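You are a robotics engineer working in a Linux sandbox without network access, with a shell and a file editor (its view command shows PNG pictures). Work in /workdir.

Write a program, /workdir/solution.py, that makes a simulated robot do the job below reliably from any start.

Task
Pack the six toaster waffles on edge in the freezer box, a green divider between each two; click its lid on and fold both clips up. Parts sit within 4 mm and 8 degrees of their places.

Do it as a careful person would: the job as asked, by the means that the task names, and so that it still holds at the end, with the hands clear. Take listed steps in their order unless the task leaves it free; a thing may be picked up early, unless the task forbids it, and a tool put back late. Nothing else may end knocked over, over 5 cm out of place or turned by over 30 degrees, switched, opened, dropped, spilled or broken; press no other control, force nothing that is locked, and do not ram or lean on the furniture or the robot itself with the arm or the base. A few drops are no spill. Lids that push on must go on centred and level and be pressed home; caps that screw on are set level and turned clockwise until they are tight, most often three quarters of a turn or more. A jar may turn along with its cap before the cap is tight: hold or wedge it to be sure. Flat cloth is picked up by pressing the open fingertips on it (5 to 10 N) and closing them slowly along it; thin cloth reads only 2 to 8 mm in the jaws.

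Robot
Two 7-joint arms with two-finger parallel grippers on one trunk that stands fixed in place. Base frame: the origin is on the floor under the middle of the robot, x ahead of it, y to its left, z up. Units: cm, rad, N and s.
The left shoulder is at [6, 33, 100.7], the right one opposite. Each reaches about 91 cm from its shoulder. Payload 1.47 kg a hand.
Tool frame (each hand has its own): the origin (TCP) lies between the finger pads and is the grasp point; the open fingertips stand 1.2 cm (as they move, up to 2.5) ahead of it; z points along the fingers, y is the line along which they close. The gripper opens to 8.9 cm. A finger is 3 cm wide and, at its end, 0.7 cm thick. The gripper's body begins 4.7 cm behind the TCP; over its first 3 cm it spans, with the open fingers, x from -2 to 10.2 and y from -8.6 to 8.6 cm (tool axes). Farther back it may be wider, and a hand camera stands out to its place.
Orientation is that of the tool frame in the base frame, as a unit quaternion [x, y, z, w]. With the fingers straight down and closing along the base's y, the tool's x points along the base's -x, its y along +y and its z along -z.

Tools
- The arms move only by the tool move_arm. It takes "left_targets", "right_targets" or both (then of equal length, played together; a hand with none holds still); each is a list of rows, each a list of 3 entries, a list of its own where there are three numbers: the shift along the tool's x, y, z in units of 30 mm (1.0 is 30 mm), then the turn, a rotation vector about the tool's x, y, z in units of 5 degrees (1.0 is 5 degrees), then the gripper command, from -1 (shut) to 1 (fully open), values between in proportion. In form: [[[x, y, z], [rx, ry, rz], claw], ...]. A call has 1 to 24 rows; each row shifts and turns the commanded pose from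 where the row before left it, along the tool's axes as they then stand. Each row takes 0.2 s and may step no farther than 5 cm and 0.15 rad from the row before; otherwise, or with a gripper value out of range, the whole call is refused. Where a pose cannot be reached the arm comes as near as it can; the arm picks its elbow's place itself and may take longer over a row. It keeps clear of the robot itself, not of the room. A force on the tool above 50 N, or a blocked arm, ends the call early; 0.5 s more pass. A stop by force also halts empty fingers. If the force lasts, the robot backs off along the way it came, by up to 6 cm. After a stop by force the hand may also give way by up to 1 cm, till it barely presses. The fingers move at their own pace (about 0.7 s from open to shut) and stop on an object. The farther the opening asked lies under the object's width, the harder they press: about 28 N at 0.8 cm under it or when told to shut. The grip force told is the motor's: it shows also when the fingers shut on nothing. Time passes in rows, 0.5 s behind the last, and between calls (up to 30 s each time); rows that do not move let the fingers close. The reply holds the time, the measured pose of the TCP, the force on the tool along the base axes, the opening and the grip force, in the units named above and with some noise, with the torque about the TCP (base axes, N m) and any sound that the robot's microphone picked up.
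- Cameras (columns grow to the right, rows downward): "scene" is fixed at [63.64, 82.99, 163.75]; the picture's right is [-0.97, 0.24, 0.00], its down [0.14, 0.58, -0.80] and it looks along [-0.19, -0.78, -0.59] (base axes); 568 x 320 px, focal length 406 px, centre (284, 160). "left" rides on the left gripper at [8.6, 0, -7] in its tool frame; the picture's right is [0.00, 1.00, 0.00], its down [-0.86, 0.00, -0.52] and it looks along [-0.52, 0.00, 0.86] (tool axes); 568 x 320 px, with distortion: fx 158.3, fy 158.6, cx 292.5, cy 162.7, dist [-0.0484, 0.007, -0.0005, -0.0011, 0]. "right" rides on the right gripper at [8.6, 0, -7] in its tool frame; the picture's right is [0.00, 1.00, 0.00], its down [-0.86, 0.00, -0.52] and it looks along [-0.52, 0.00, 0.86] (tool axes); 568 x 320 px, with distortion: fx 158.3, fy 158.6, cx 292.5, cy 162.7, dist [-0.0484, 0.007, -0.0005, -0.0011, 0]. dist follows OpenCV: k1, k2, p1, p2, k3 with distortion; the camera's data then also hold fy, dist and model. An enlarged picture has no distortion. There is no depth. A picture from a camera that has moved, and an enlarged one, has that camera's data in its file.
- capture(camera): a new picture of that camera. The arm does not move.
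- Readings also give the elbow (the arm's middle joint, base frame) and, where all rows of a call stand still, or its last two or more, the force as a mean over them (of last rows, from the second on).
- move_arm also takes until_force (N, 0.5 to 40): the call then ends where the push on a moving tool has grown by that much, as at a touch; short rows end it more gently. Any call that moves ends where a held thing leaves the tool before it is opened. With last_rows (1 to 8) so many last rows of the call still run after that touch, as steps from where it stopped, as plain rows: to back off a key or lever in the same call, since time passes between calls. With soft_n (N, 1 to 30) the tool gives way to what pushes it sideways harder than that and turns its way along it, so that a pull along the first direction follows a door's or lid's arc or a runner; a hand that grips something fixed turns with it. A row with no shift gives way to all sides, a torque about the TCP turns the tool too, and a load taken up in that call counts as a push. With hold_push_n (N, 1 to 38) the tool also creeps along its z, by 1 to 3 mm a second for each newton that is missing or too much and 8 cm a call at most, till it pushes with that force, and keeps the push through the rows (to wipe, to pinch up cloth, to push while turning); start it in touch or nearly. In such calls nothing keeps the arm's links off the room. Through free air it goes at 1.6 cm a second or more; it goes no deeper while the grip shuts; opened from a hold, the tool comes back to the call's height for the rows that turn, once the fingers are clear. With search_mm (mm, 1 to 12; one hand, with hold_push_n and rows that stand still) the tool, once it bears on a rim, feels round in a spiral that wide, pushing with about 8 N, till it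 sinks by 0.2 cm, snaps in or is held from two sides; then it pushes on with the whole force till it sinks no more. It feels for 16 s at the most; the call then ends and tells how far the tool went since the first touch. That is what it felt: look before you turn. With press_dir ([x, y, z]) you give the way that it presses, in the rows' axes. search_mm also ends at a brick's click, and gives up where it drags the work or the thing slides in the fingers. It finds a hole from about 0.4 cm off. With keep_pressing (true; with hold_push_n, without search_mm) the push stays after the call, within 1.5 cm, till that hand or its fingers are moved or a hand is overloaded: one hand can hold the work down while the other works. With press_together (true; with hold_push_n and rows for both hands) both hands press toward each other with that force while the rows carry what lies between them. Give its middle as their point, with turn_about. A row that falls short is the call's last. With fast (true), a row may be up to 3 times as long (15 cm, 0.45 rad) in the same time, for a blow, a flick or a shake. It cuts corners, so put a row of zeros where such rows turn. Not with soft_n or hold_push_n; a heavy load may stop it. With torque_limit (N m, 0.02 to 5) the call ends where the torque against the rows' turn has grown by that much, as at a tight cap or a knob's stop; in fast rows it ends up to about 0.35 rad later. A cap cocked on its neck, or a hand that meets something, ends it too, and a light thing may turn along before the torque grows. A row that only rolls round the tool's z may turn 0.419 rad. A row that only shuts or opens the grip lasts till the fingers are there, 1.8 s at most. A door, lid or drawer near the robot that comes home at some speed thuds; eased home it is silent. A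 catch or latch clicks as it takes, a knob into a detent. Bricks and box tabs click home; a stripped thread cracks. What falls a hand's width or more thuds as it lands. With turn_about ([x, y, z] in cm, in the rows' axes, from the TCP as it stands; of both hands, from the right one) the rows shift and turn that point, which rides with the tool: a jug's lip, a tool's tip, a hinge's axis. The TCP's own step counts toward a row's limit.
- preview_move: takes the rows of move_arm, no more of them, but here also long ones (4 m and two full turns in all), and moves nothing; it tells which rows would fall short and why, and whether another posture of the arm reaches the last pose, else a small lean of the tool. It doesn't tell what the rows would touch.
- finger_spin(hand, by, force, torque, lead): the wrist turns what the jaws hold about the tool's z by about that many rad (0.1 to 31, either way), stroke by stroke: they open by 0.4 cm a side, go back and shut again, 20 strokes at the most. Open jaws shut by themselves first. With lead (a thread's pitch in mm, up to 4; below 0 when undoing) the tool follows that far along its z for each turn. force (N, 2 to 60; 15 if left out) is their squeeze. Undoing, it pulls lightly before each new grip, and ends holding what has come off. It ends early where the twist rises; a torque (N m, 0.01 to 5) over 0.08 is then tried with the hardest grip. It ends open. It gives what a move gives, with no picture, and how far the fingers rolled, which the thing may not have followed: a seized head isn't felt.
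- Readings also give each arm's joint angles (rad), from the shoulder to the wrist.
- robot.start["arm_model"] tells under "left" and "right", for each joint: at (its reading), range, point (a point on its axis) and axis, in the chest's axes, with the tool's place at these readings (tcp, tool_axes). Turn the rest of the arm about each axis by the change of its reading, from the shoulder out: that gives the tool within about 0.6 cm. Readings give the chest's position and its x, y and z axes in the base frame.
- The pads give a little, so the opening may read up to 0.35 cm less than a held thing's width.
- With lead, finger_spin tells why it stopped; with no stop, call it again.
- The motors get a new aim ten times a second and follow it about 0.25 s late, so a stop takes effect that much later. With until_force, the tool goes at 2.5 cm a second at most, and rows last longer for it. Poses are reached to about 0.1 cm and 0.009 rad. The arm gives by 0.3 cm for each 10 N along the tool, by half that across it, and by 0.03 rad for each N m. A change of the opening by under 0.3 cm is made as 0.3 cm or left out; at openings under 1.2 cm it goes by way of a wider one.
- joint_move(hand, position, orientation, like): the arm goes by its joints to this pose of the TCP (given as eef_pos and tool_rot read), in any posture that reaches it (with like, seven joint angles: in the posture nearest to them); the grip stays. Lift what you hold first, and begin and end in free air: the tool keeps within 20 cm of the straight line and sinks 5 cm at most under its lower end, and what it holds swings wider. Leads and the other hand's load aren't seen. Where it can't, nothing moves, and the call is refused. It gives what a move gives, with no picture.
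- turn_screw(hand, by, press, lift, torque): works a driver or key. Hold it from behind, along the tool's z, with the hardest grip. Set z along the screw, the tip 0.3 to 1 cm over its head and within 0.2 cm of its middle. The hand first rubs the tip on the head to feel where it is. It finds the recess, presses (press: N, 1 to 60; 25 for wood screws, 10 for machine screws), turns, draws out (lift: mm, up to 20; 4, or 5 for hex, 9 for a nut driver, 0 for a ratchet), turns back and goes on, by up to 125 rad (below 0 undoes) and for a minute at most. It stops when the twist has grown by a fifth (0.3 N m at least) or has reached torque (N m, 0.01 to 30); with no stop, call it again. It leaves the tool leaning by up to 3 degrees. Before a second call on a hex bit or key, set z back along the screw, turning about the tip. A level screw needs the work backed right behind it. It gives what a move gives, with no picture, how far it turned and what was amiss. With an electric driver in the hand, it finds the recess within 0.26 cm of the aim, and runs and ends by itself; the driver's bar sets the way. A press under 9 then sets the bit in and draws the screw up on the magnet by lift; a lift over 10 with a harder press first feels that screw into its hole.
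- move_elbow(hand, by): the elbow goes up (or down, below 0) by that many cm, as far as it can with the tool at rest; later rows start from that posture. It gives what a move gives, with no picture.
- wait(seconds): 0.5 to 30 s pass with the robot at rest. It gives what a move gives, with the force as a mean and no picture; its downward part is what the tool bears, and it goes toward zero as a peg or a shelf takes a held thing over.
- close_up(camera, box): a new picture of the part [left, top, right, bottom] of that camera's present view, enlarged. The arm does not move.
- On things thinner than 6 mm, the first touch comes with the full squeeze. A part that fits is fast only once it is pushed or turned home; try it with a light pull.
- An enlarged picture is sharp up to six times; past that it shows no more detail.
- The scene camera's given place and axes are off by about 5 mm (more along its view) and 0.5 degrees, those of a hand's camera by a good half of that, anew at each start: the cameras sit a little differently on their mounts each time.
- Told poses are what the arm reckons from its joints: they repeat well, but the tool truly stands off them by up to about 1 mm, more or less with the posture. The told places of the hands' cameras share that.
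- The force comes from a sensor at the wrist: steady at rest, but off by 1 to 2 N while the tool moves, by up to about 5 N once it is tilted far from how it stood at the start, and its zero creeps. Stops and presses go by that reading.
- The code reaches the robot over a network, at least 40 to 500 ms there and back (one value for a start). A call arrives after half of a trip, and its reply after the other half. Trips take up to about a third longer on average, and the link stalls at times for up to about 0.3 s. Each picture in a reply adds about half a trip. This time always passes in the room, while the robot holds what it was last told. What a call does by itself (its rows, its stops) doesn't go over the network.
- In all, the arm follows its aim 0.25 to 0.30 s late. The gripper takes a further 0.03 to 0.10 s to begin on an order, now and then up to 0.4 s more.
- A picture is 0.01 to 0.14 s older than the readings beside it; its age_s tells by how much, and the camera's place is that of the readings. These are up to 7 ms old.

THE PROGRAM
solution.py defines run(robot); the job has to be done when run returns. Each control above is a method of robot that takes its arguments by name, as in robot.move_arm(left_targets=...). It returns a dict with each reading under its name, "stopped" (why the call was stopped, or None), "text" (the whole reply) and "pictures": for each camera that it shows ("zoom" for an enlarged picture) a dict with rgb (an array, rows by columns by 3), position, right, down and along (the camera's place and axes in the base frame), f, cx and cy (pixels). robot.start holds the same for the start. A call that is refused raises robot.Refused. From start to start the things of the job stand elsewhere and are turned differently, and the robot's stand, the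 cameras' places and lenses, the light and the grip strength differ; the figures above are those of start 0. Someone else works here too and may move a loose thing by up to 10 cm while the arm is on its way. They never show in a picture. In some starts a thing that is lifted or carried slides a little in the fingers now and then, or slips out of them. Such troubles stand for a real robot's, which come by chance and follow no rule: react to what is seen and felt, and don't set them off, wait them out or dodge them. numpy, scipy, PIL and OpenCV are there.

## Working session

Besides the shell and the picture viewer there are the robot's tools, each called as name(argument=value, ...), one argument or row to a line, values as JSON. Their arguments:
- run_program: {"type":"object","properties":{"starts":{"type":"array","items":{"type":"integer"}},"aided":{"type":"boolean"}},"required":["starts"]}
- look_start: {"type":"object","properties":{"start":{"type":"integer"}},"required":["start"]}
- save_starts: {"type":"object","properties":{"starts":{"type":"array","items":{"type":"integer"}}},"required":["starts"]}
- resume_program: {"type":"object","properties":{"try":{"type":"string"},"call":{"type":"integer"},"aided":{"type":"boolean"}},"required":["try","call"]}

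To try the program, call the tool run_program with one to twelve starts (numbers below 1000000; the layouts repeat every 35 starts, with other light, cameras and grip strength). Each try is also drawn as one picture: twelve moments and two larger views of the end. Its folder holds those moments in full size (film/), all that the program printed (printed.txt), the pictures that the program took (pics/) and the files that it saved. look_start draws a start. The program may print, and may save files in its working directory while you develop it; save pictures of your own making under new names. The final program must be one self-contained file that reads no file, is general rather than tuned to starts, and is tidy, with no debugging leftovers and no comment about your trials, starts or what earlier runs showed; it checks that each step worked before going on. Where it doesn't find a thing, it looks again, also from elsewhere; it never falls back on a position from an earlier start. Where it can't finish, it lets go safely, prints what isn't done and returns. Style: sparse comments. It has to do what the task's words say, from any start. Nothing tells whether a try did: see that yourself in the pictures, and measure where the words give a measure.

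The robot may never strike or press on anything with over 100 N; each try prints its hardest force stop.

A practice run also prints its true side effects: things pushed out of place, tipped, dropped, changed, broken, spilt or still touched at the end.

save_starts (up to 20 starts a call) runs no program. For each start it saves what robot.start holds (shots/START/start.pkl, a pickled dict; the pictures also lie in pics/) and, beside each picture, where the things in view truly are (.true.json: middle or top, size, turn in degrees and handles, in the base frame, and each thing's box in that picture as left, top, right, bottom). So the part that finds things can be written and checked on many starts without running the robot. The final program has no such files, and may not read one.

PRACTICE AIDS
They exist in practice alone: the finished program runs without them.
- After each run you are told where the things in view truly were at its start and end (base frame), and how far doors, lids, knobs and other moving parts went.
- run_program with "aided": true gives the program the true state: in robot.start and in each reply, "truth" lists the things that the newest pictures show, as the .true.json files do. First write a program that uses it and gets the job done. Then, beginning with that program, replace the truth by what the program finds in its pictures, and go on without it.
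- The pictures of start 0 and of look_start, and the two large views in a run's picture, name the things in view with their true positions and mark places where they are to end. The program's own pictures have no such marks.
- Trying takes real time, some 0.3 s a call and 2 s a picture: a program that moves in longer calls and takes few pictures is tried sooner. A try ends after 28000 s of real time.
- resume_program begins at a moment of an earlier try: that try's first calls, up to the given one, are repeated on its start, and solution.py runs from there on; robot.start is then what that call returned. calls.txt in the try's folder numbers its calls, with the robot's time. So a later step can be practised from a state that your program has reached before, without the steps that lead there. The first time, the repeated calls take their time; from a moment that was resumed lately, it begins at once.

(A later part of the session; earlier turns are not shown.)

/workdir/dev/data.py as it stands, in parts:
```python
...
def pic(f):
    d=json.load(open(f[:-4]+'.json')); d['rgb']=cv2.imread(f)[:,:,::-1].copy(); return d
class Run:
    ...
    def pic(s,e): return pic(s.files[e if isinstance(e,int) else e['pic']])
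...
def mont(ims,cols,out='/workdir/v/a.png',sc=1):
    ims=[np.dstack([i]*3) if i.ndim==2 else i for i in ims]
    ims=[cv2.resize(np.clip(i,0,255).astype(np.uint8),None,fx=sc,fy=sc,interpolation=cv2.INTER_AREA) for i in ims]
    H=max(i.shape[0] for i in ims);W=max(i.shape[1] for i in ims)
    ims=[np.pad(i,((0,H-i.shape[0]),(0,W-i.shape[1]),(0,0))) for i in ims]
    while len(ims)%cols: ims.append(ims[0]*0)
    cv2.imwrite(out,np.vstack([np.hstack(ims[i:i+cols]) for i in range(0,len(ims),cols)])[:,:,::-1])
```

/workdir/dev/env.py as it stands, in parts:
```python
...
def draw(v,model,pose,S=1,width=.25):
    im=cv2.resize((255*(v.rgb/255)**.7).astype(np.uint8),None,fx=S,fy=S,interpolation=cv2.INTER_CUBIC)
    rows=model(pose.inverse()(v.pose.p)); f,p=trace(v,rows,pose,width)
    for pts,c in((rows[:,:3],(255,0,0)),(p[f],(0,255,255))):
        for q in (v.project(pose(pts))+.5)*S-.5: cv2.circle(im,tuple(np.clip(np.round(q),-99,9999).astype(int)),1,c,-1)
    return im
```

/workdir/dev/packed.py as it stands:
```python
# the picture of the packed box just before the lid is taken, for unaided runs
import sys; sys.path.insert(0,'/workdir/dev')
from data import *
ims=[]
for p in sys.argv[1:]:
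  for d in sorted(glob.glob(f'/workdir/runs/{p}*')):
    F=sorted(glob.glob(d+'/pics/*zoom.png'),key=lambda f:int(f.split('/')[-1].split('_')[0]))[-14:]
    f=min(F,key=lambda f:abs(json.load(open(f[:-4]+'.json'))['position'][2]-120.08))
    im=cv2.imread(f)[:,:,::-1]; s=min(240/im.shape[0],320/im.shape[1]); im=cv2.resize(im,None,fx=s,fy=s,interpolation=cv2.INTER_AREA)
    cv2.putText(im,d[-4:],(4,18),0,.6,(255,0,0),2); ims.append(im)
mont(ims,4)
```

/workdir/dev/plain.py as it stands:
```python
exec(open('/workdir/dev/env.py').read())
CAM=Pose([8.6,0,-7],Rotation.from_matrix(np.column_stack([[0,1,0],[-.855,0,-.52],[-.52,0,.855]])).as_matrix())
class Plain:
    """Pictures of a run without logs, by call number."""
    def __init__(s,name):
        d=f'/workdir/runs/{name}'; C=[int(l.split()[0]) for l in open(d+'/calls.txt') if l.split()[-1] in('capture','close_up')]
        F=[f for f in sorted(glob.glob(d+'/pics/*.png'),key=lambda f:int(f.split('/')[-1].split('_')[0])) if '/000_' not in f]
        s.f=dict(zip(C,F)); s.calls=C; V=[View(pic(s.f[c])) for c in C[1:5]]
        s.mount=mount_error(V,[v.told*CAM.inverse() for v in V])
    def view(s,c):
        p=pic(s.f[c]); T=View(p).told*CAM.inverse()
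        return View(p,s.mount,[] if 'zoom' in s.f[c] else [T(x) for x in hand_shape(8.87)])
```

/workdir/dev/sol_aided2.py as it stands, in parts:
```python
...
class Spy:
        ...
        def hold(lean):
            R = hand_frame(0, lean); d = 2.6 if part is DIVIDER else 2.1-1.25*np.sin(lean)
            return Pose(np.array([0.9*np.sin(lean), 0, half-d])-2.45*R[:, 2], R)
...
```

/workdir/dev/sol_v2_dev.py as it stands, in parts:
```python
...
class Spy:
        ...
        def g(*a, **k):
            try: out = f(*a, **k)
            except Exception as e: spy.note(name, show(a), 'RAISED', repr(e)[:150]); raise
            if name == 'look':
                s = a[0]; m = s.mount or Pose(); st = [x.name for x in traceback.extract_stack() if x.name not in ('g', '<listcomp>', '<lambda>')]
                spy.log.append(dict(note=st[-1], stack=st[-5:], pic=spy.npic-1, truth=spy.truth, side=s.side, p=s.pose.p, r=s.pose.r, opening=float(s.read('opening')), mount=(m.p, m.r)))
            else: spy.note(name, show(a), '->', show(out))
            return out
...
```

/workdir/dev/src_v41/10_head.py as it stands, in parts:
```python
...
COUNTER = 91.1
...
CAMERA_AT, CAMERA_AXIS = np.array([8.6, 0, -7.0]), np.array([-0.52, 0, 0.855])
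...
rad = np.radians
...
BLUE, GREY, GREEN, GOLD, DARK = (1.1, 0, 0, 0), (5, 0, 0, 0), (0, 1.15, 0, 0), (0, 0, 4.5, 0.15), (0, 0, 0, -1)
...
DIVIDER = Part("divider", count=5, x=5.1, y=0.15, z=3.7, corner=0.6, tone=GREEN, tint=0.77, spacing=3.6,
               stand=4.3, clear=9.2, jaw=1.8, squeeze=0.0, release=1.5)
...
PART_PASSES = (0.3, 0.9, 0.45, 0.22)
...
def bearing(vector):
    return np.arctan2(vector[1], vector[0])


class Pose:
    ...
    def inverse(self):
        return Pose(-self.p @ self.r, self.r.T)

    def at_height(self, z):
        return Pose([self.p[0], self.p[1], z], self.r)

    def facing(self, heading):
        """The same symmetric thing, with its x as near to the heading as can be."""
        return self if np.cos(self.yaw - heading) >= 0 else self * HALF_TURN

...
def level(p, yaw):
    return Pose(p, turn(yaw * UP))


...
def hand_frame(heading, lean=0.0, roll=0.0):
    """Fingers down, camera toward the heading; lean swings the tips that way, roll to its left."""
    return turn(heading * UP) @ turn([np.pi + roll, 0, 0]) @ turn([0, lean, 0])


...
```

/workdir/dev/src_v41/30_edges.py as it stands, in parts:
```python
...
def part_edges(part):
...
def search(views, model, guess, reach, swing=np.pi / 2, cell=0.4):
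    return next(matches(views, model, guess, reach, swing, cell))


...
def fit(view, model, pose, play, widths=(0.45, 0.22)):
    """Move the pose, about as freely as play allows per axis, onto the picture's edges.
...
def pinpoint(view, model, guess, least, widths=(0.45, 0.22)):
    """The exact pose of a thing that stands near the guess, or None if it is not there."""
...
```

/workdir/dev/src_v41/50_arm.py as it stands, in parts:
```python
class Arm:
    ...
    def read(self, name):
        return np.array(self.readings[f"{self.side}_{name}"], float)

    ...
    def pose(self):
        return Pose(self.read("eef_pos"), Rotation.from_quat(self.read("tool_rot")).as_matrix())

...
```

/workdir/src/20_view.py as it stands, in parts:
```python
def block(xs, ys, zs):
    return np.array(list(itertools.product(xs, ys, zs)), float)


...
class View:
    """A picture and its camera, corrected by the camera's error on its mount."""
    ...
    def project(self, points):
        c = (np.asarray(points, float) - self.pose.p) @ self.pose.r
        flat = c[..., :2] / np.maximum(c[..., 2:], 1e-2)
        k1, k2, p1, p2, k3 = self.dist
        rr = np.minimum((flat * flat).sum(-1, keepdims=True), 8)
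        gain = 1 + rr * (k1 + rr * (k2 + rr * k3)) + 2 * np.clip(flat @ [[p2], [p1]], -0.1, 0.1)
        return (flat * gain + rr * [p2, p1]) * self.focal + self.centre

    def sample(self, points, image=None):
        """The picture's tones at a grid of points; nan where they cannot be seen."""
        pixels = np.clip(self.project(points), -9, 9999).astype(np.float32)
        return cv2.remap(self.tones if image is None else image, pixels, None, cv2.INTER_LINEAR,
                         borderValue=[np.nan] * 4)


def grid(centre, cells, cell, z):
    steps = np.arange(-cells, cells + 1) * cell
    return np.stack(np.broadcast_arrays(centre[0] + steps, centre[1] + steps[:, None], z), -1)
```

View /workdir/v/a.png

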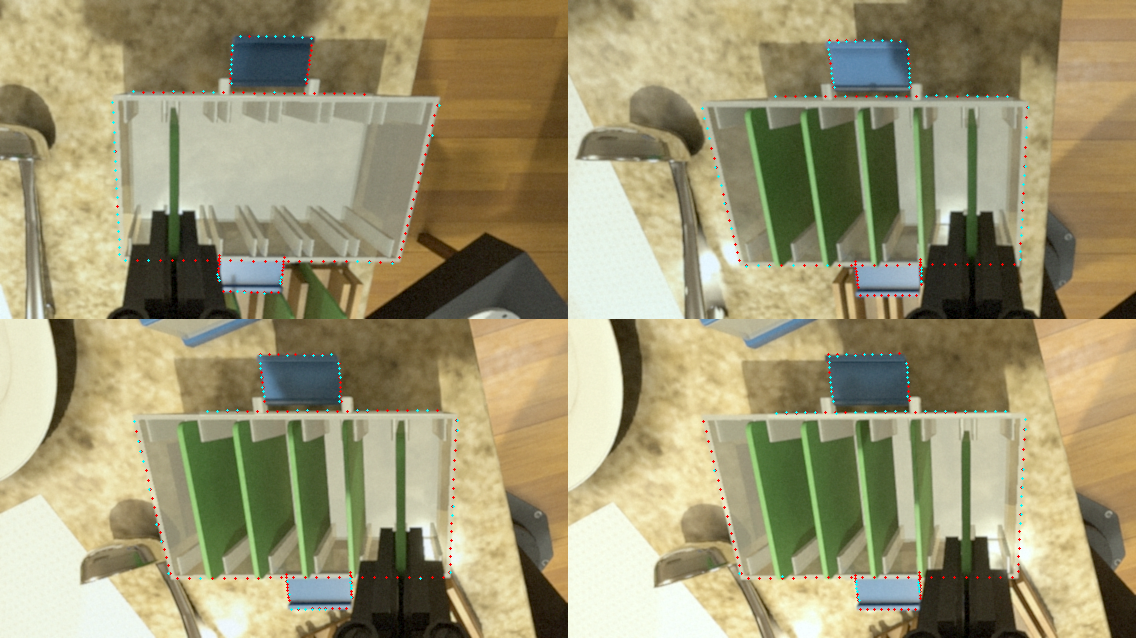

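```bash
cd /workdir; cat > /tmp/t.py <<'E'
exec(open('/workdir/dev/plain.py').read())
def part_hold(part, lean):
    r = hand_frame(0, rad(lean)); depth = np.interp(lean, (25, 35, 45), (2.6, 1.9, 0.85))
    return Pose([0.9 * r[0, 2], 0, part.z - depth] - 2.45 * r[:, 2], r)
ims=[]
for n,b,C,show in(('034_start3047',(63.6,-25.3,-45),(32,39,74,224,239,254,284,348),(32,224,284)),('034_start3054',(63.1,-23.1,-61),(38,83,98,103,110,138,160,345),(98,103,345)),('034_start3050',(65.4,-18.2,-43),(62,77,82,87,94,111,138),(77,87))):
    r=Plain(n); g=level([b[0],b[1],COUNTER],rad(b[2])); print(n)
    for c in C:
        v=r.view(c); g=pinpoint(v,box_edges,g,.3) or g; hold=part_hold(DIVIDER,15); R=g.r@hold.r
        held=Pose(v.told.p-R@CAMERA_AT,R)*hold.inverse()
        seen,share=fit(v,part_edges(DIVIDER),held,np.array([1,1,0,0,0,0]),PART_PASSES); d=held.inverse()(seen.p)
        pts=np.array([[[x,d[1],3.7] for x in np.arange(4.2,6.7,.2)]])
        print('  ',c,d[:2],'%.2f'%share,(v.sample(held(pts))@GREEN)[0].round(1))
        if c in show:
            im=draw(v,part_edges(DIVIDER),seen,5); u=(v.project(held([5,0,3.7]))*5).astype(int); ims.append(im[u[1]-130:u[1]+130,u[0]-70:u[0]+70])
mont(ims,8)
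E
rm -f v/a.png; python /tmp/t.py
```

```text
034_start3047
   32 [ 0.69 -0.01] 0.82 [ 1.1  1.1  1.1  1.1  1.1  1.1  1.   0.7  0.5  0.2 -0.1 -0.  -0. ]
   39 [ 0.04 -0.02] 0.90 [ 1.1  1.1  1.1  1.1  1.1  1.1  1.   0.9  0.5  0.5  0.6 -0.1 -0.1]
   74 [-0.2   0.05] 0.79 [1.1 1.1 1.1 1.1 1.1 1.1 1.  0.5 0.5 0.5 0.5 0.5 0.1]
   224 [-0.06  0.02] 0.80 [ 1.1  1.1  1.1  1.1  1.1  1.1  1.   0.7  0.5  0.1 -0.1 -0.1 -0. ]
   239 [0.01 0.04] 0.70 [ 1.1  1.1  1.1  1.1  1.1  1.1  1.   1.   0.6  0.6  0.5 -0.  -0.1]
   254 [0.01 0.03] 0.77 [ 1.1  1.1  1.1  1.1  1.1  1.1  1.   0.9  0.6  0.1 -0.1 -0.1 -0.2]
   284 [ 0.6  -0.01] 0.79 [ 1.1  1.1  1.1  1.1  1.1  1.1  1.   0.8  0.5 -0.  -0.1 -0.1 -0.1]
   348 [-0.06 -0.  ] 0.90 [ 1.1  1.1  1.1  1.1  1.1  1.1  1.   0.7  0.6  0.3 -0.1 -0.1 -0.1]
034_start3054
   38 [0.1  0.01] 0.62 [ 1.1  1.1  1.1  1.1  1.1  1.1  1.   1.   0.4  0.3 -0.1 -0.1 -0.1]
   83 [0.34 0.  ] 0.72 [ 1.1  1.1  1.1  1.1  1.1  1.1  1.1  0.9  0.8  0.4  0.4  0.3 -0.1]
   98 [ 0.32 -0.06] 0.75 [ 1.1  1.1  1.1  1.1  1.1  1.1  1.1  0.9  0.7  0.4 -0.1 -0.1 -0.1]
   103 [ 0.14 -0.13] 0.72 [ 1.1  1.1  1.1  1.1  1.1  1.1  1.   0.8  0.4  0.1 -0.1 -0.1 -0.1]
   110 [0.17 0.01] 0.69 [ 1.1  1.1  1.1  1.1  1.1  1.1  1.1  0.8  0.4  0.3  0.4 -0.1 -0.1]
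   138 [ 0.21 -0.03] 0.90 [ 1.1  1.1  1.1  1.1  1.1  1.1  1.1  0.9  0.4  0.3  0.4  0.3 -0. ]
   160 [ 0.3  -0.01] 0.81 [ 1.1  1.1  1.1  1.1  1.1  1.1  1.1  0.9  0.6  0.4 -0.1 -0.1 -0.1]
   345 [ 0.25 -0.02] 0.81 [ 1.1  1.1  1.1  1.1  1.1  1.1  1.1  0.9  0.6  0.3 -0.1 -0.1 -0.1]
034_start3050
   62 [0.18 0.01] 0.81 [ 1.1  1.1  1.1  1.1  1.1  1.1  1.   0.7 -0.  -0.2 -0.  -0.1 -0.1]
   77 [0.11 0.  ] 0.71 [ 1.1  1.1  1.1  1.1  1.1  1.1  0.9  0.1 -0.  -0.1 -0.  -0.2 -0.2]
   82 [0.18 0.  ] 0.65 [ 1.1  1.1  1.1  1.1  1.   1.   1.   0.8 -0.  -0.1 -0.1 -0.2 -0.2]
   87 [ 0.07 -0.08] 0.68 [ 1.1  1.   1.   0.9  0.7  0.5  0.3 -0.  -0.  -0.2 -0.2 -0.2 -0.2]
   94 [ 0.16 -0.03] 0.68 [ 1.1  1.1  1.1  1.   1.   0.9  0.8  0.5 -0.  -0.2 -0.2 -0.2 -0.2]
   111 [ 0.15 -0.03] 0.62 [ 1.1  1.1  1.1  1.1  1.   1.   0.9  0.6 -0.  -0.1 -0.1 -0.2 -0.2]
   138 [ 0.15 -0.02] 0.76 [ 1.1  1.1  1.1  1.1  1.1  1.1  0.9  0.3 -0.  -0.2 -0.2 -0.2 -0.2]
```

View /workdir/v/a.png

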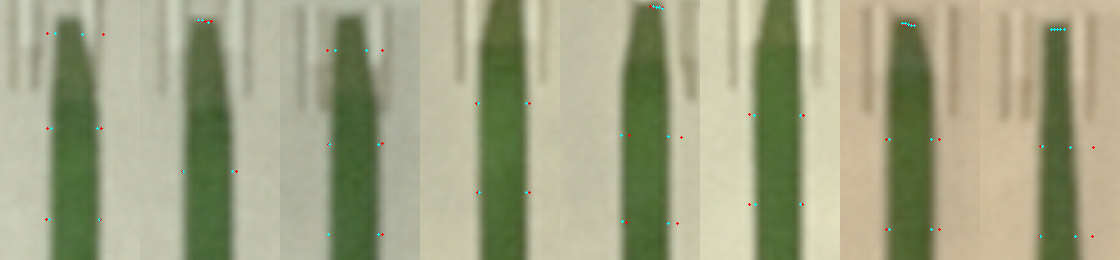

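```bash
cd /workdir; nproc; cat > dev/t_cast.py <<'E'
exec(open('/workdir/dev/env.py').read())
import re
from multiprocessing import Pool
cv2.setNumThreads(1)
def logs(v): return np.dstack([np.log(cv2.GaussianBlur(v.rgb.astype(np.float32),(0,0),.7)+8),np.zeros(v.rgb.shape[:2],np.float32)])
def col(v,pts):
    c=v.sample(pts,logs(v)).reshape(-1,4); return np.nanmedian(np.stack([c[:,1]-c[:,0],c[:,2]-c[:,0]],1),0)
def one(d):
    F=[f for f in sorted(glob.glob(d+'/pics/*.png'),key=lambda f:int(f.split('/')[-1].split('_')[0])) if '/000_' not in f]
    V=[View(pic(f)) for f in F[1:5]]; centre=np.mean([v.pose([0,0,28]) for v in V],0)
    counter=np.mean([col(v,grid(centre,40,.5,COUNTER)) for v in V],0)
    v=View(pic([f for f in F if 'zoom' in f][1])); a=v.pose.r[:,2]
    spot=Pose(v.pose.p+a*(COUNTER+5-v.pose.p[2])/a[2]).at_height(COUNTER)
    box,s=search([v],box_edges,spot,8); box=box.facing(bearing(-v.pose.r[:,1]))
    floor=col(v,box(grid((0,0),6,.5,.4))); wall=col(v,box(block([5.2],np.linspace(-8,8,30),(3,5))[None]))
    return d[-13:],counter,floor,wall,s
with Pool(6) as p: R=p.map(one,[d for k in('020','021','022','026','027','029','030','034') for d in sorted(glob.glob(f'/workdir/runs/{k}*'))])
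pickle.dump(R,open('/workdir/dev/cast.pkl','wb'))
R.sort(key=lambda r:-r[2][0])
for r in R[:10]+R[10::12]+R[-2:]: print(*r[:4],'%.2f'%r[4])
A=np.array([[*r[1],*r[2]] for r in R]); print(len(A),'mean',A.mean(0).round(3)*100,'sd',A.std(0)*100,'floor-counter sd',(A[:,2:]-A[:,:2]).std(0)*100, 'gold sd',(2*A[:,0]-A[:,1]).std())
E
python dev/t_cast.py 2>&1 | tail -25
```

```text
2
022_start2015 [-0.21 -0.71] [0.23 0.37] [-0.26 -0.82] 0.47
034_start3047 [-0.08 -0.5 ] [ 0.01 -0.15] [ 0.01 -0.16] 0.70
030_start3036 [-0.09 -0.49] [ 0.01 -0.14] [ 0.   -0.16] 0.75
022_start2016 [-0.08 -0.51] [ 0.01 -0.17] [ 0.01 -0.17] 0.54
021_start2011 [-0.12 -0.58] [ 0.   -0.17] [-0.01 -0.18] 0.63
027_start3029 [-0.12 -0.52] [-0.02 -0.18] [-0.04 -0.24] 0.64
034_start3054 [-0.11 -0.56] [-0.02 -0.23] [-0.02 -0.22] 0.71
029_start2130 [-0.12 -0.56] [-0.03 -0.22] [-0.02 -0.2 ] 0.75
034_start3056 [-0.13 -0.56] [-0.03 -0.22] [-0.02 -0.19] 0.71
020_start1055 [-0.15 -0.61] [-0.03 -0.22] [-0.04 -0.24] 0.75
034_start3049 [-0.13 -0.56] [-0.04 -0.24] [-0.07 -0.32] 0.55
026_start2111 [-0.16 -0.68] [-0.06 -0.32] [-0.07 -0.37] 0.59
029_start2133 [-0.17 -0.63] [-0.07 -0.28] [-0.08 -0.31] 0.75
027_start3025 [-0.17 -0.58] [-0.08 -0.25] [-0.08 -0.26] 0.78
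026_start2108 [-0.19 -0.71] [-0.08 -0.35] [-0.08 -0.32] 0.45
026_start2105 [-0.19 -0.67] [-0.09 -0.3 ] [-0.08 -0.27] 0.56
022_start2028 [-0.22 -0.71] [-0.11 -0.36] [-0.1  -0.34] 0.64
027_start3022 [-0.19 -0.71] [-0.16 -0.41] [-0.18 -0.49] 0.54
027_start3023 [-0.2  -0.67] [-0.2  -0.65] [-0.15 -0.64] 0.31
92 mean [-17.7 -64.9  -7.3 -28.8] sd [3.39 6.09 4.68 9.42] floor-counter sd [4.04 9.01] gold sd 0.025017083
```

```bash
cd /workdir && cmp solution.py dev/final_v42.py && echo same; rm -f v/a.png; python dev/packed.py 034; ls
```

```text
same
__pycache__
dev
pics
runs
shots
solution.py
src
start0
v
```

```bash
cd /workdir && cat src/10_head.py src/20_view.py; ls src
```

```text
"""Pack six waffles and five dividers in the freezer box, click its lid on and shut both clips."""
import itertools
from collections import namedtuple
from contextlib import suppress

import cv2
import numpy as np
from scipy.ndimage import gaussian_filter1d
from scipy.optimize import least_squares, linear_sum_assignment
from scipy.spatial.transform import Rotation

# Sizes in cm. A thing's x runs across the box or rack, its y along it.
COUNTER = 91.1
BOX_X, BOX_Y, BOX_H, WALL, FLOOR, PITCH, ENTRY = 5.5, 9.6, 6.6, 0.3, 0.4, 3.1, 8.0
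HINGE_X, HINGE_H, CLIP_LEN, CLIP_Y, SHUT_WIDTH = 6.25, 4.8, 2.65, 2.4, 13.2
LID_H, LID_SEAT, HANDLE_X, HANDLE_Y = 5.0, 6.25, 0.8, 3.5
ARM_LENGTH, WRIST_BACK, WRIST_SIDE = 64.88, 24.68, 7.6
CAMERA_AT, CAMERA_AXIS = np.array([8.6, 0, -7.0]), np.array([-0.52, 0, 0.855])
EASY_POSTURE = [0, -0.5, 0, 1.8, 0, 1.8, 0]
FULL_OPEN, FINGER_HALF = 8.9, 1.5
UP = np.array([0, 0, 1.0])
rad = np.radians

# Weights on a picture's tones under which a thing stands out from its ground by about 1.
BLUE, GREY, GREEN, GOLD, DARK = (1.1, 0, 0, 0), (5, 0, 0, 0), (0, 1.15, 0, 0), (0, 0, 4.5, 0.15), (0, 0, 0, -1)

Part = namedtuple("Part", "name count x y z corner tone tint spacing stand clear jaw squeeze release")
DIVIDER = Part("divider", count=5, x=5.1, y=0.15, z=3.7, corner=0.6, tone=GREEN, tint=0.77, spacing=3.6,
               stand=4.3, clear=9.2, jaw=1.8, squeeze=0.0, release=1.5)
WAFFLE = Part("waffle", count=6, x=4.95, y=0.85, z=4.95, corner=4.95, tone=GOLD, tint=1.9, spacing=3.7,
              stand=5.75, clear=12.2, jaw=2.7, squeeze=1.63, release=2.05)

# How freely a fit may shift and turn a thing.
LYING = np.array([1, 1, 0, 0, 0, 0.2])
HANGING = np.array([1, 1, 0.4, 0.03, 0.03, 0.2])
# A narrow first pass centres the model on a thin part before its ends are sought.
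PART_PASSES = (0.3, 0.9, 0.45, 0.22)

# Tilt, shift and rise of a divider that has fallen into its slot: on the rim, on a corner, on end.
ASKEW = ((14, -0.5, 4.7), (39, 0.5, 3.5), (90, 0.5, 1.4), (-14, 0.5, 4.7), (-39, -0.5, 3.5), (90, -0.5, 1.4))
NUDGES = ((0, 0), (0, 0.2), (0, -0.2), (-0.25, 0), (0.25, 0), (0, 0.4), (0, -0.4))
# A fingertip's way up a clip: its distance from the box's middle and the share of its rise.
FOLD = ((9.2, 0), (8.4, 0), (8.4, 0), (8.3, 0.16), (8.1, 0.32), (7.8, 0.48), (7.4, 0.66), (7.05, 0.85), (6.87, 1))


class Setback(Exception):
    """A step went wrong and may be tried again."""


class Slip(Setback):
    """The held thing has slipped out of the fingers."""


class Stuck(Exception):
    """The job cannot go on."""


def turn(vector):
    return Rotation.from_rotvec(vector).as_matrix()


def turn_vector(matrix):
    return Rotation.from_matrix(matrix).as_rotvec()


def wrap(angle, period=2 * np.pi):
    return (angle + period / 2) % period - period / 2


def bearing(vector):
    return np.arctan2(vector[1], vector[0])


class Pose:
    def __init__(self, p=(0, 0, 0), r=None):
        self.p = np.array(p, float)
        self.r = np.eye(3) if r is None else r

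    def __call__(self, points):
        return np.asarray(points, float) @ self.r.T + self.p

    def __mul__(self, other):
        return Pose(self(other.p), self.r @ other.r)

    def __add__(self, shift):
        return Pose(self.p + shift, self.r)

    def inverse(self):
        return Pose(-self.p @ self.r, self.r.T)

    def at_height(self, z):
        return Pose([self.p[0], self.p[1], z], self.r)

    def facing(self, heading):
        """The same symmetric thing, with its x as near to the heading as can be."""
        return self if np.cos(self.yaw - heading) >= 0 else self * HALF_TURN

    @property
    def yaw(self):
        return bearing(self.r[:, 0])


HALF_TURN = Pose(r=turn(np.pi * UP))


def level(p, yaw):
    return Pose(p, turn(yaw * UP))


def apart(one, other):
    return np.hypot(*(one.p - other.p)[:2])


def agree(one, other, distance=0.6):
    return apart(one, other) < distance and abs(wrap(one.yaw - other.yaw, np.pi)) < distance / 9


def offsets(part, spacing):
    return [spacing * (k - (part.count - 1) / 2) for k in range(part.count)]


def hand_frame(heading, lean=0.0, roll=0.0):
    """Fingers down, camera toward the heading; lean swings the tips that way, roll to its left."""
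    return turn(heading * UP) @ turn([np.pi + roll, 0, 0]) @ turn([0, lean, 0])


def hand_heading(r):
    return np.arctan2(r[1, 0] + r[0, 1], r[0, 0] - r[1, 1])


def tips_ahead(opening):
    return np.interp(opening, [0, 2, 4, 6, 7, FULL_OPEN], [2.47, 2.42, 2.27, 1.97, 1.75, 1.2])


def block(xs, ys, zs):
    return np.array(list(itertools.product(xs, ys, zs)), float)


def bulk(part):
    return block((-part.x, part.x), (-part.y, part.y), (-part.z, part.z))


BOX_BULK = block((-BOX_X, BOX_X), (-BOX_Y, BOX_Y), (0, 9))
BOX_SIGHT = block((-10, 10), (-10.5, 10.5), (4, 7))
LID_BULK = block((-BOX_X - 0.3, BOX_X + 0.3), (-BOX_Y - 0.3, BOX_Y + 0.3), (0, LID_H))


def hand_shape(opening):
    """Convex pieces that cover the gripper as its own camera sees it, in the tool frame."""
    y, z = opening / 2, tips_ahead(opening)
    finger = np.vstack([block((-1.6, 1.6), (y - 0.05, y + 0.95), [z + 0.12]),
                        block((-1.6, 1.6), (y - 0.05, y + 1.55), (z - 0.7, z - 5))])
    links = np.vstack([block((-1.6, 1.8), (y, y + 2.6), [z - 3.6]), block((-2, 2.1), (0.4 * y, 5.4 + 0.7 * y), [-5.2])])
    return [finger, finger * [1, -1, 1], links, links * [1, -1, 1], block((-2, 3.1), (-9, 9), (-5, -8))]


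class View:
    """A picture and its camera, corrected by the camera's error on its mount."""

    def __init__(self, picture, mount=None, hidden=()):
        self.picture, self.rgb = picture, np.ascontiguousarray(picture["rgb"], np.uint8)
        self.focal = np.array([picture["f"], picture.get("fy", picture["f"])])
        self.centre = np.array([picture["cx"], picture["cy"]]) - 0.5
        self.dist = np.array(picture.get("dist", np.zeros(5)), float)
        axes = np.column_stack([picture["right"], picture["down"], picture["along"]])
        self.told = Pose(picture["position"], Rotation.from_matrix(axes).as_matrix())
        self.pose = self.told * (mount or Pose())
        red, green, blue = cv2.split(np.log(cv2.GaussianBlur(self.rgb.astype(np.float32), (0, 0), 0.7) + 8))
        gold = 2 * green - red - blue - 2.5 * np.maximum(green - red + 0.08, 0)
        lead = green - np.maximum(red, blue) + 0.08
        self.tones = np.dstack([blue - red, np.tanh(np.maximum(5 * lead, 0.8 * lead)), np.maximum(gold, 0), red])
        self.hide(hidden)

    def hide(self, shapes):
        mask = np.zeros(self.rgb.shape[:2], np.uint8)
        for points in shapes:
            pixels = self.project(np.linspace(points[:, None], points[None], 5)).reshape(-1, 2)
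            cv2.fillConvexPoly(mask, cv2.convexHull(np.clip(pixels, -9999, 9999).astype(np.int32)), 1)
        self.tones[mask > 0] = np.nan

    def project(self, points):
        c = (np.asarray(points, float) - self.pose.p) @ self.pose.r
        flat = c[..., :2] / np.maximum(c[..., 2:], 1e-2)
        k1, k2, p1, p2, k3 = self.dist
        rr = np.minimum((flat * flat).sum(-1, keepdims=True), 8)
        gain = 1 + rr * (k1 + rr * (k2 + rr * k3)) + 2 * np.clip(flat @ [[p2], [p1]], -0.1, 0.1)
        return (flat * gain + rr * [p2, p1]) * self.focal + self.centre

    def sample(self, points, image=None):
        """The picture's tones at a grid of points; nan where they cannot be seen."""
        pixels = np.clip(self.project(points), -9, 9999).astype(np.float32)
        return cv2.remap(self.tones if image is None else image, pixels, None, cv2.INTER_LINEAR,
                         borderValue=[np.nan] * 4)


def grid(centre, cells, cell, z):
    steps = np.arange(-cells, cells + 1) * cell
    return np.stack(np.broadcast_arrays(centre[0] + steps, centre[1] + steps[:, None], z), -1)
10_head.py
20_view.py
30_edges.py
40_mount.py
50_arm.py
60_job.py
```

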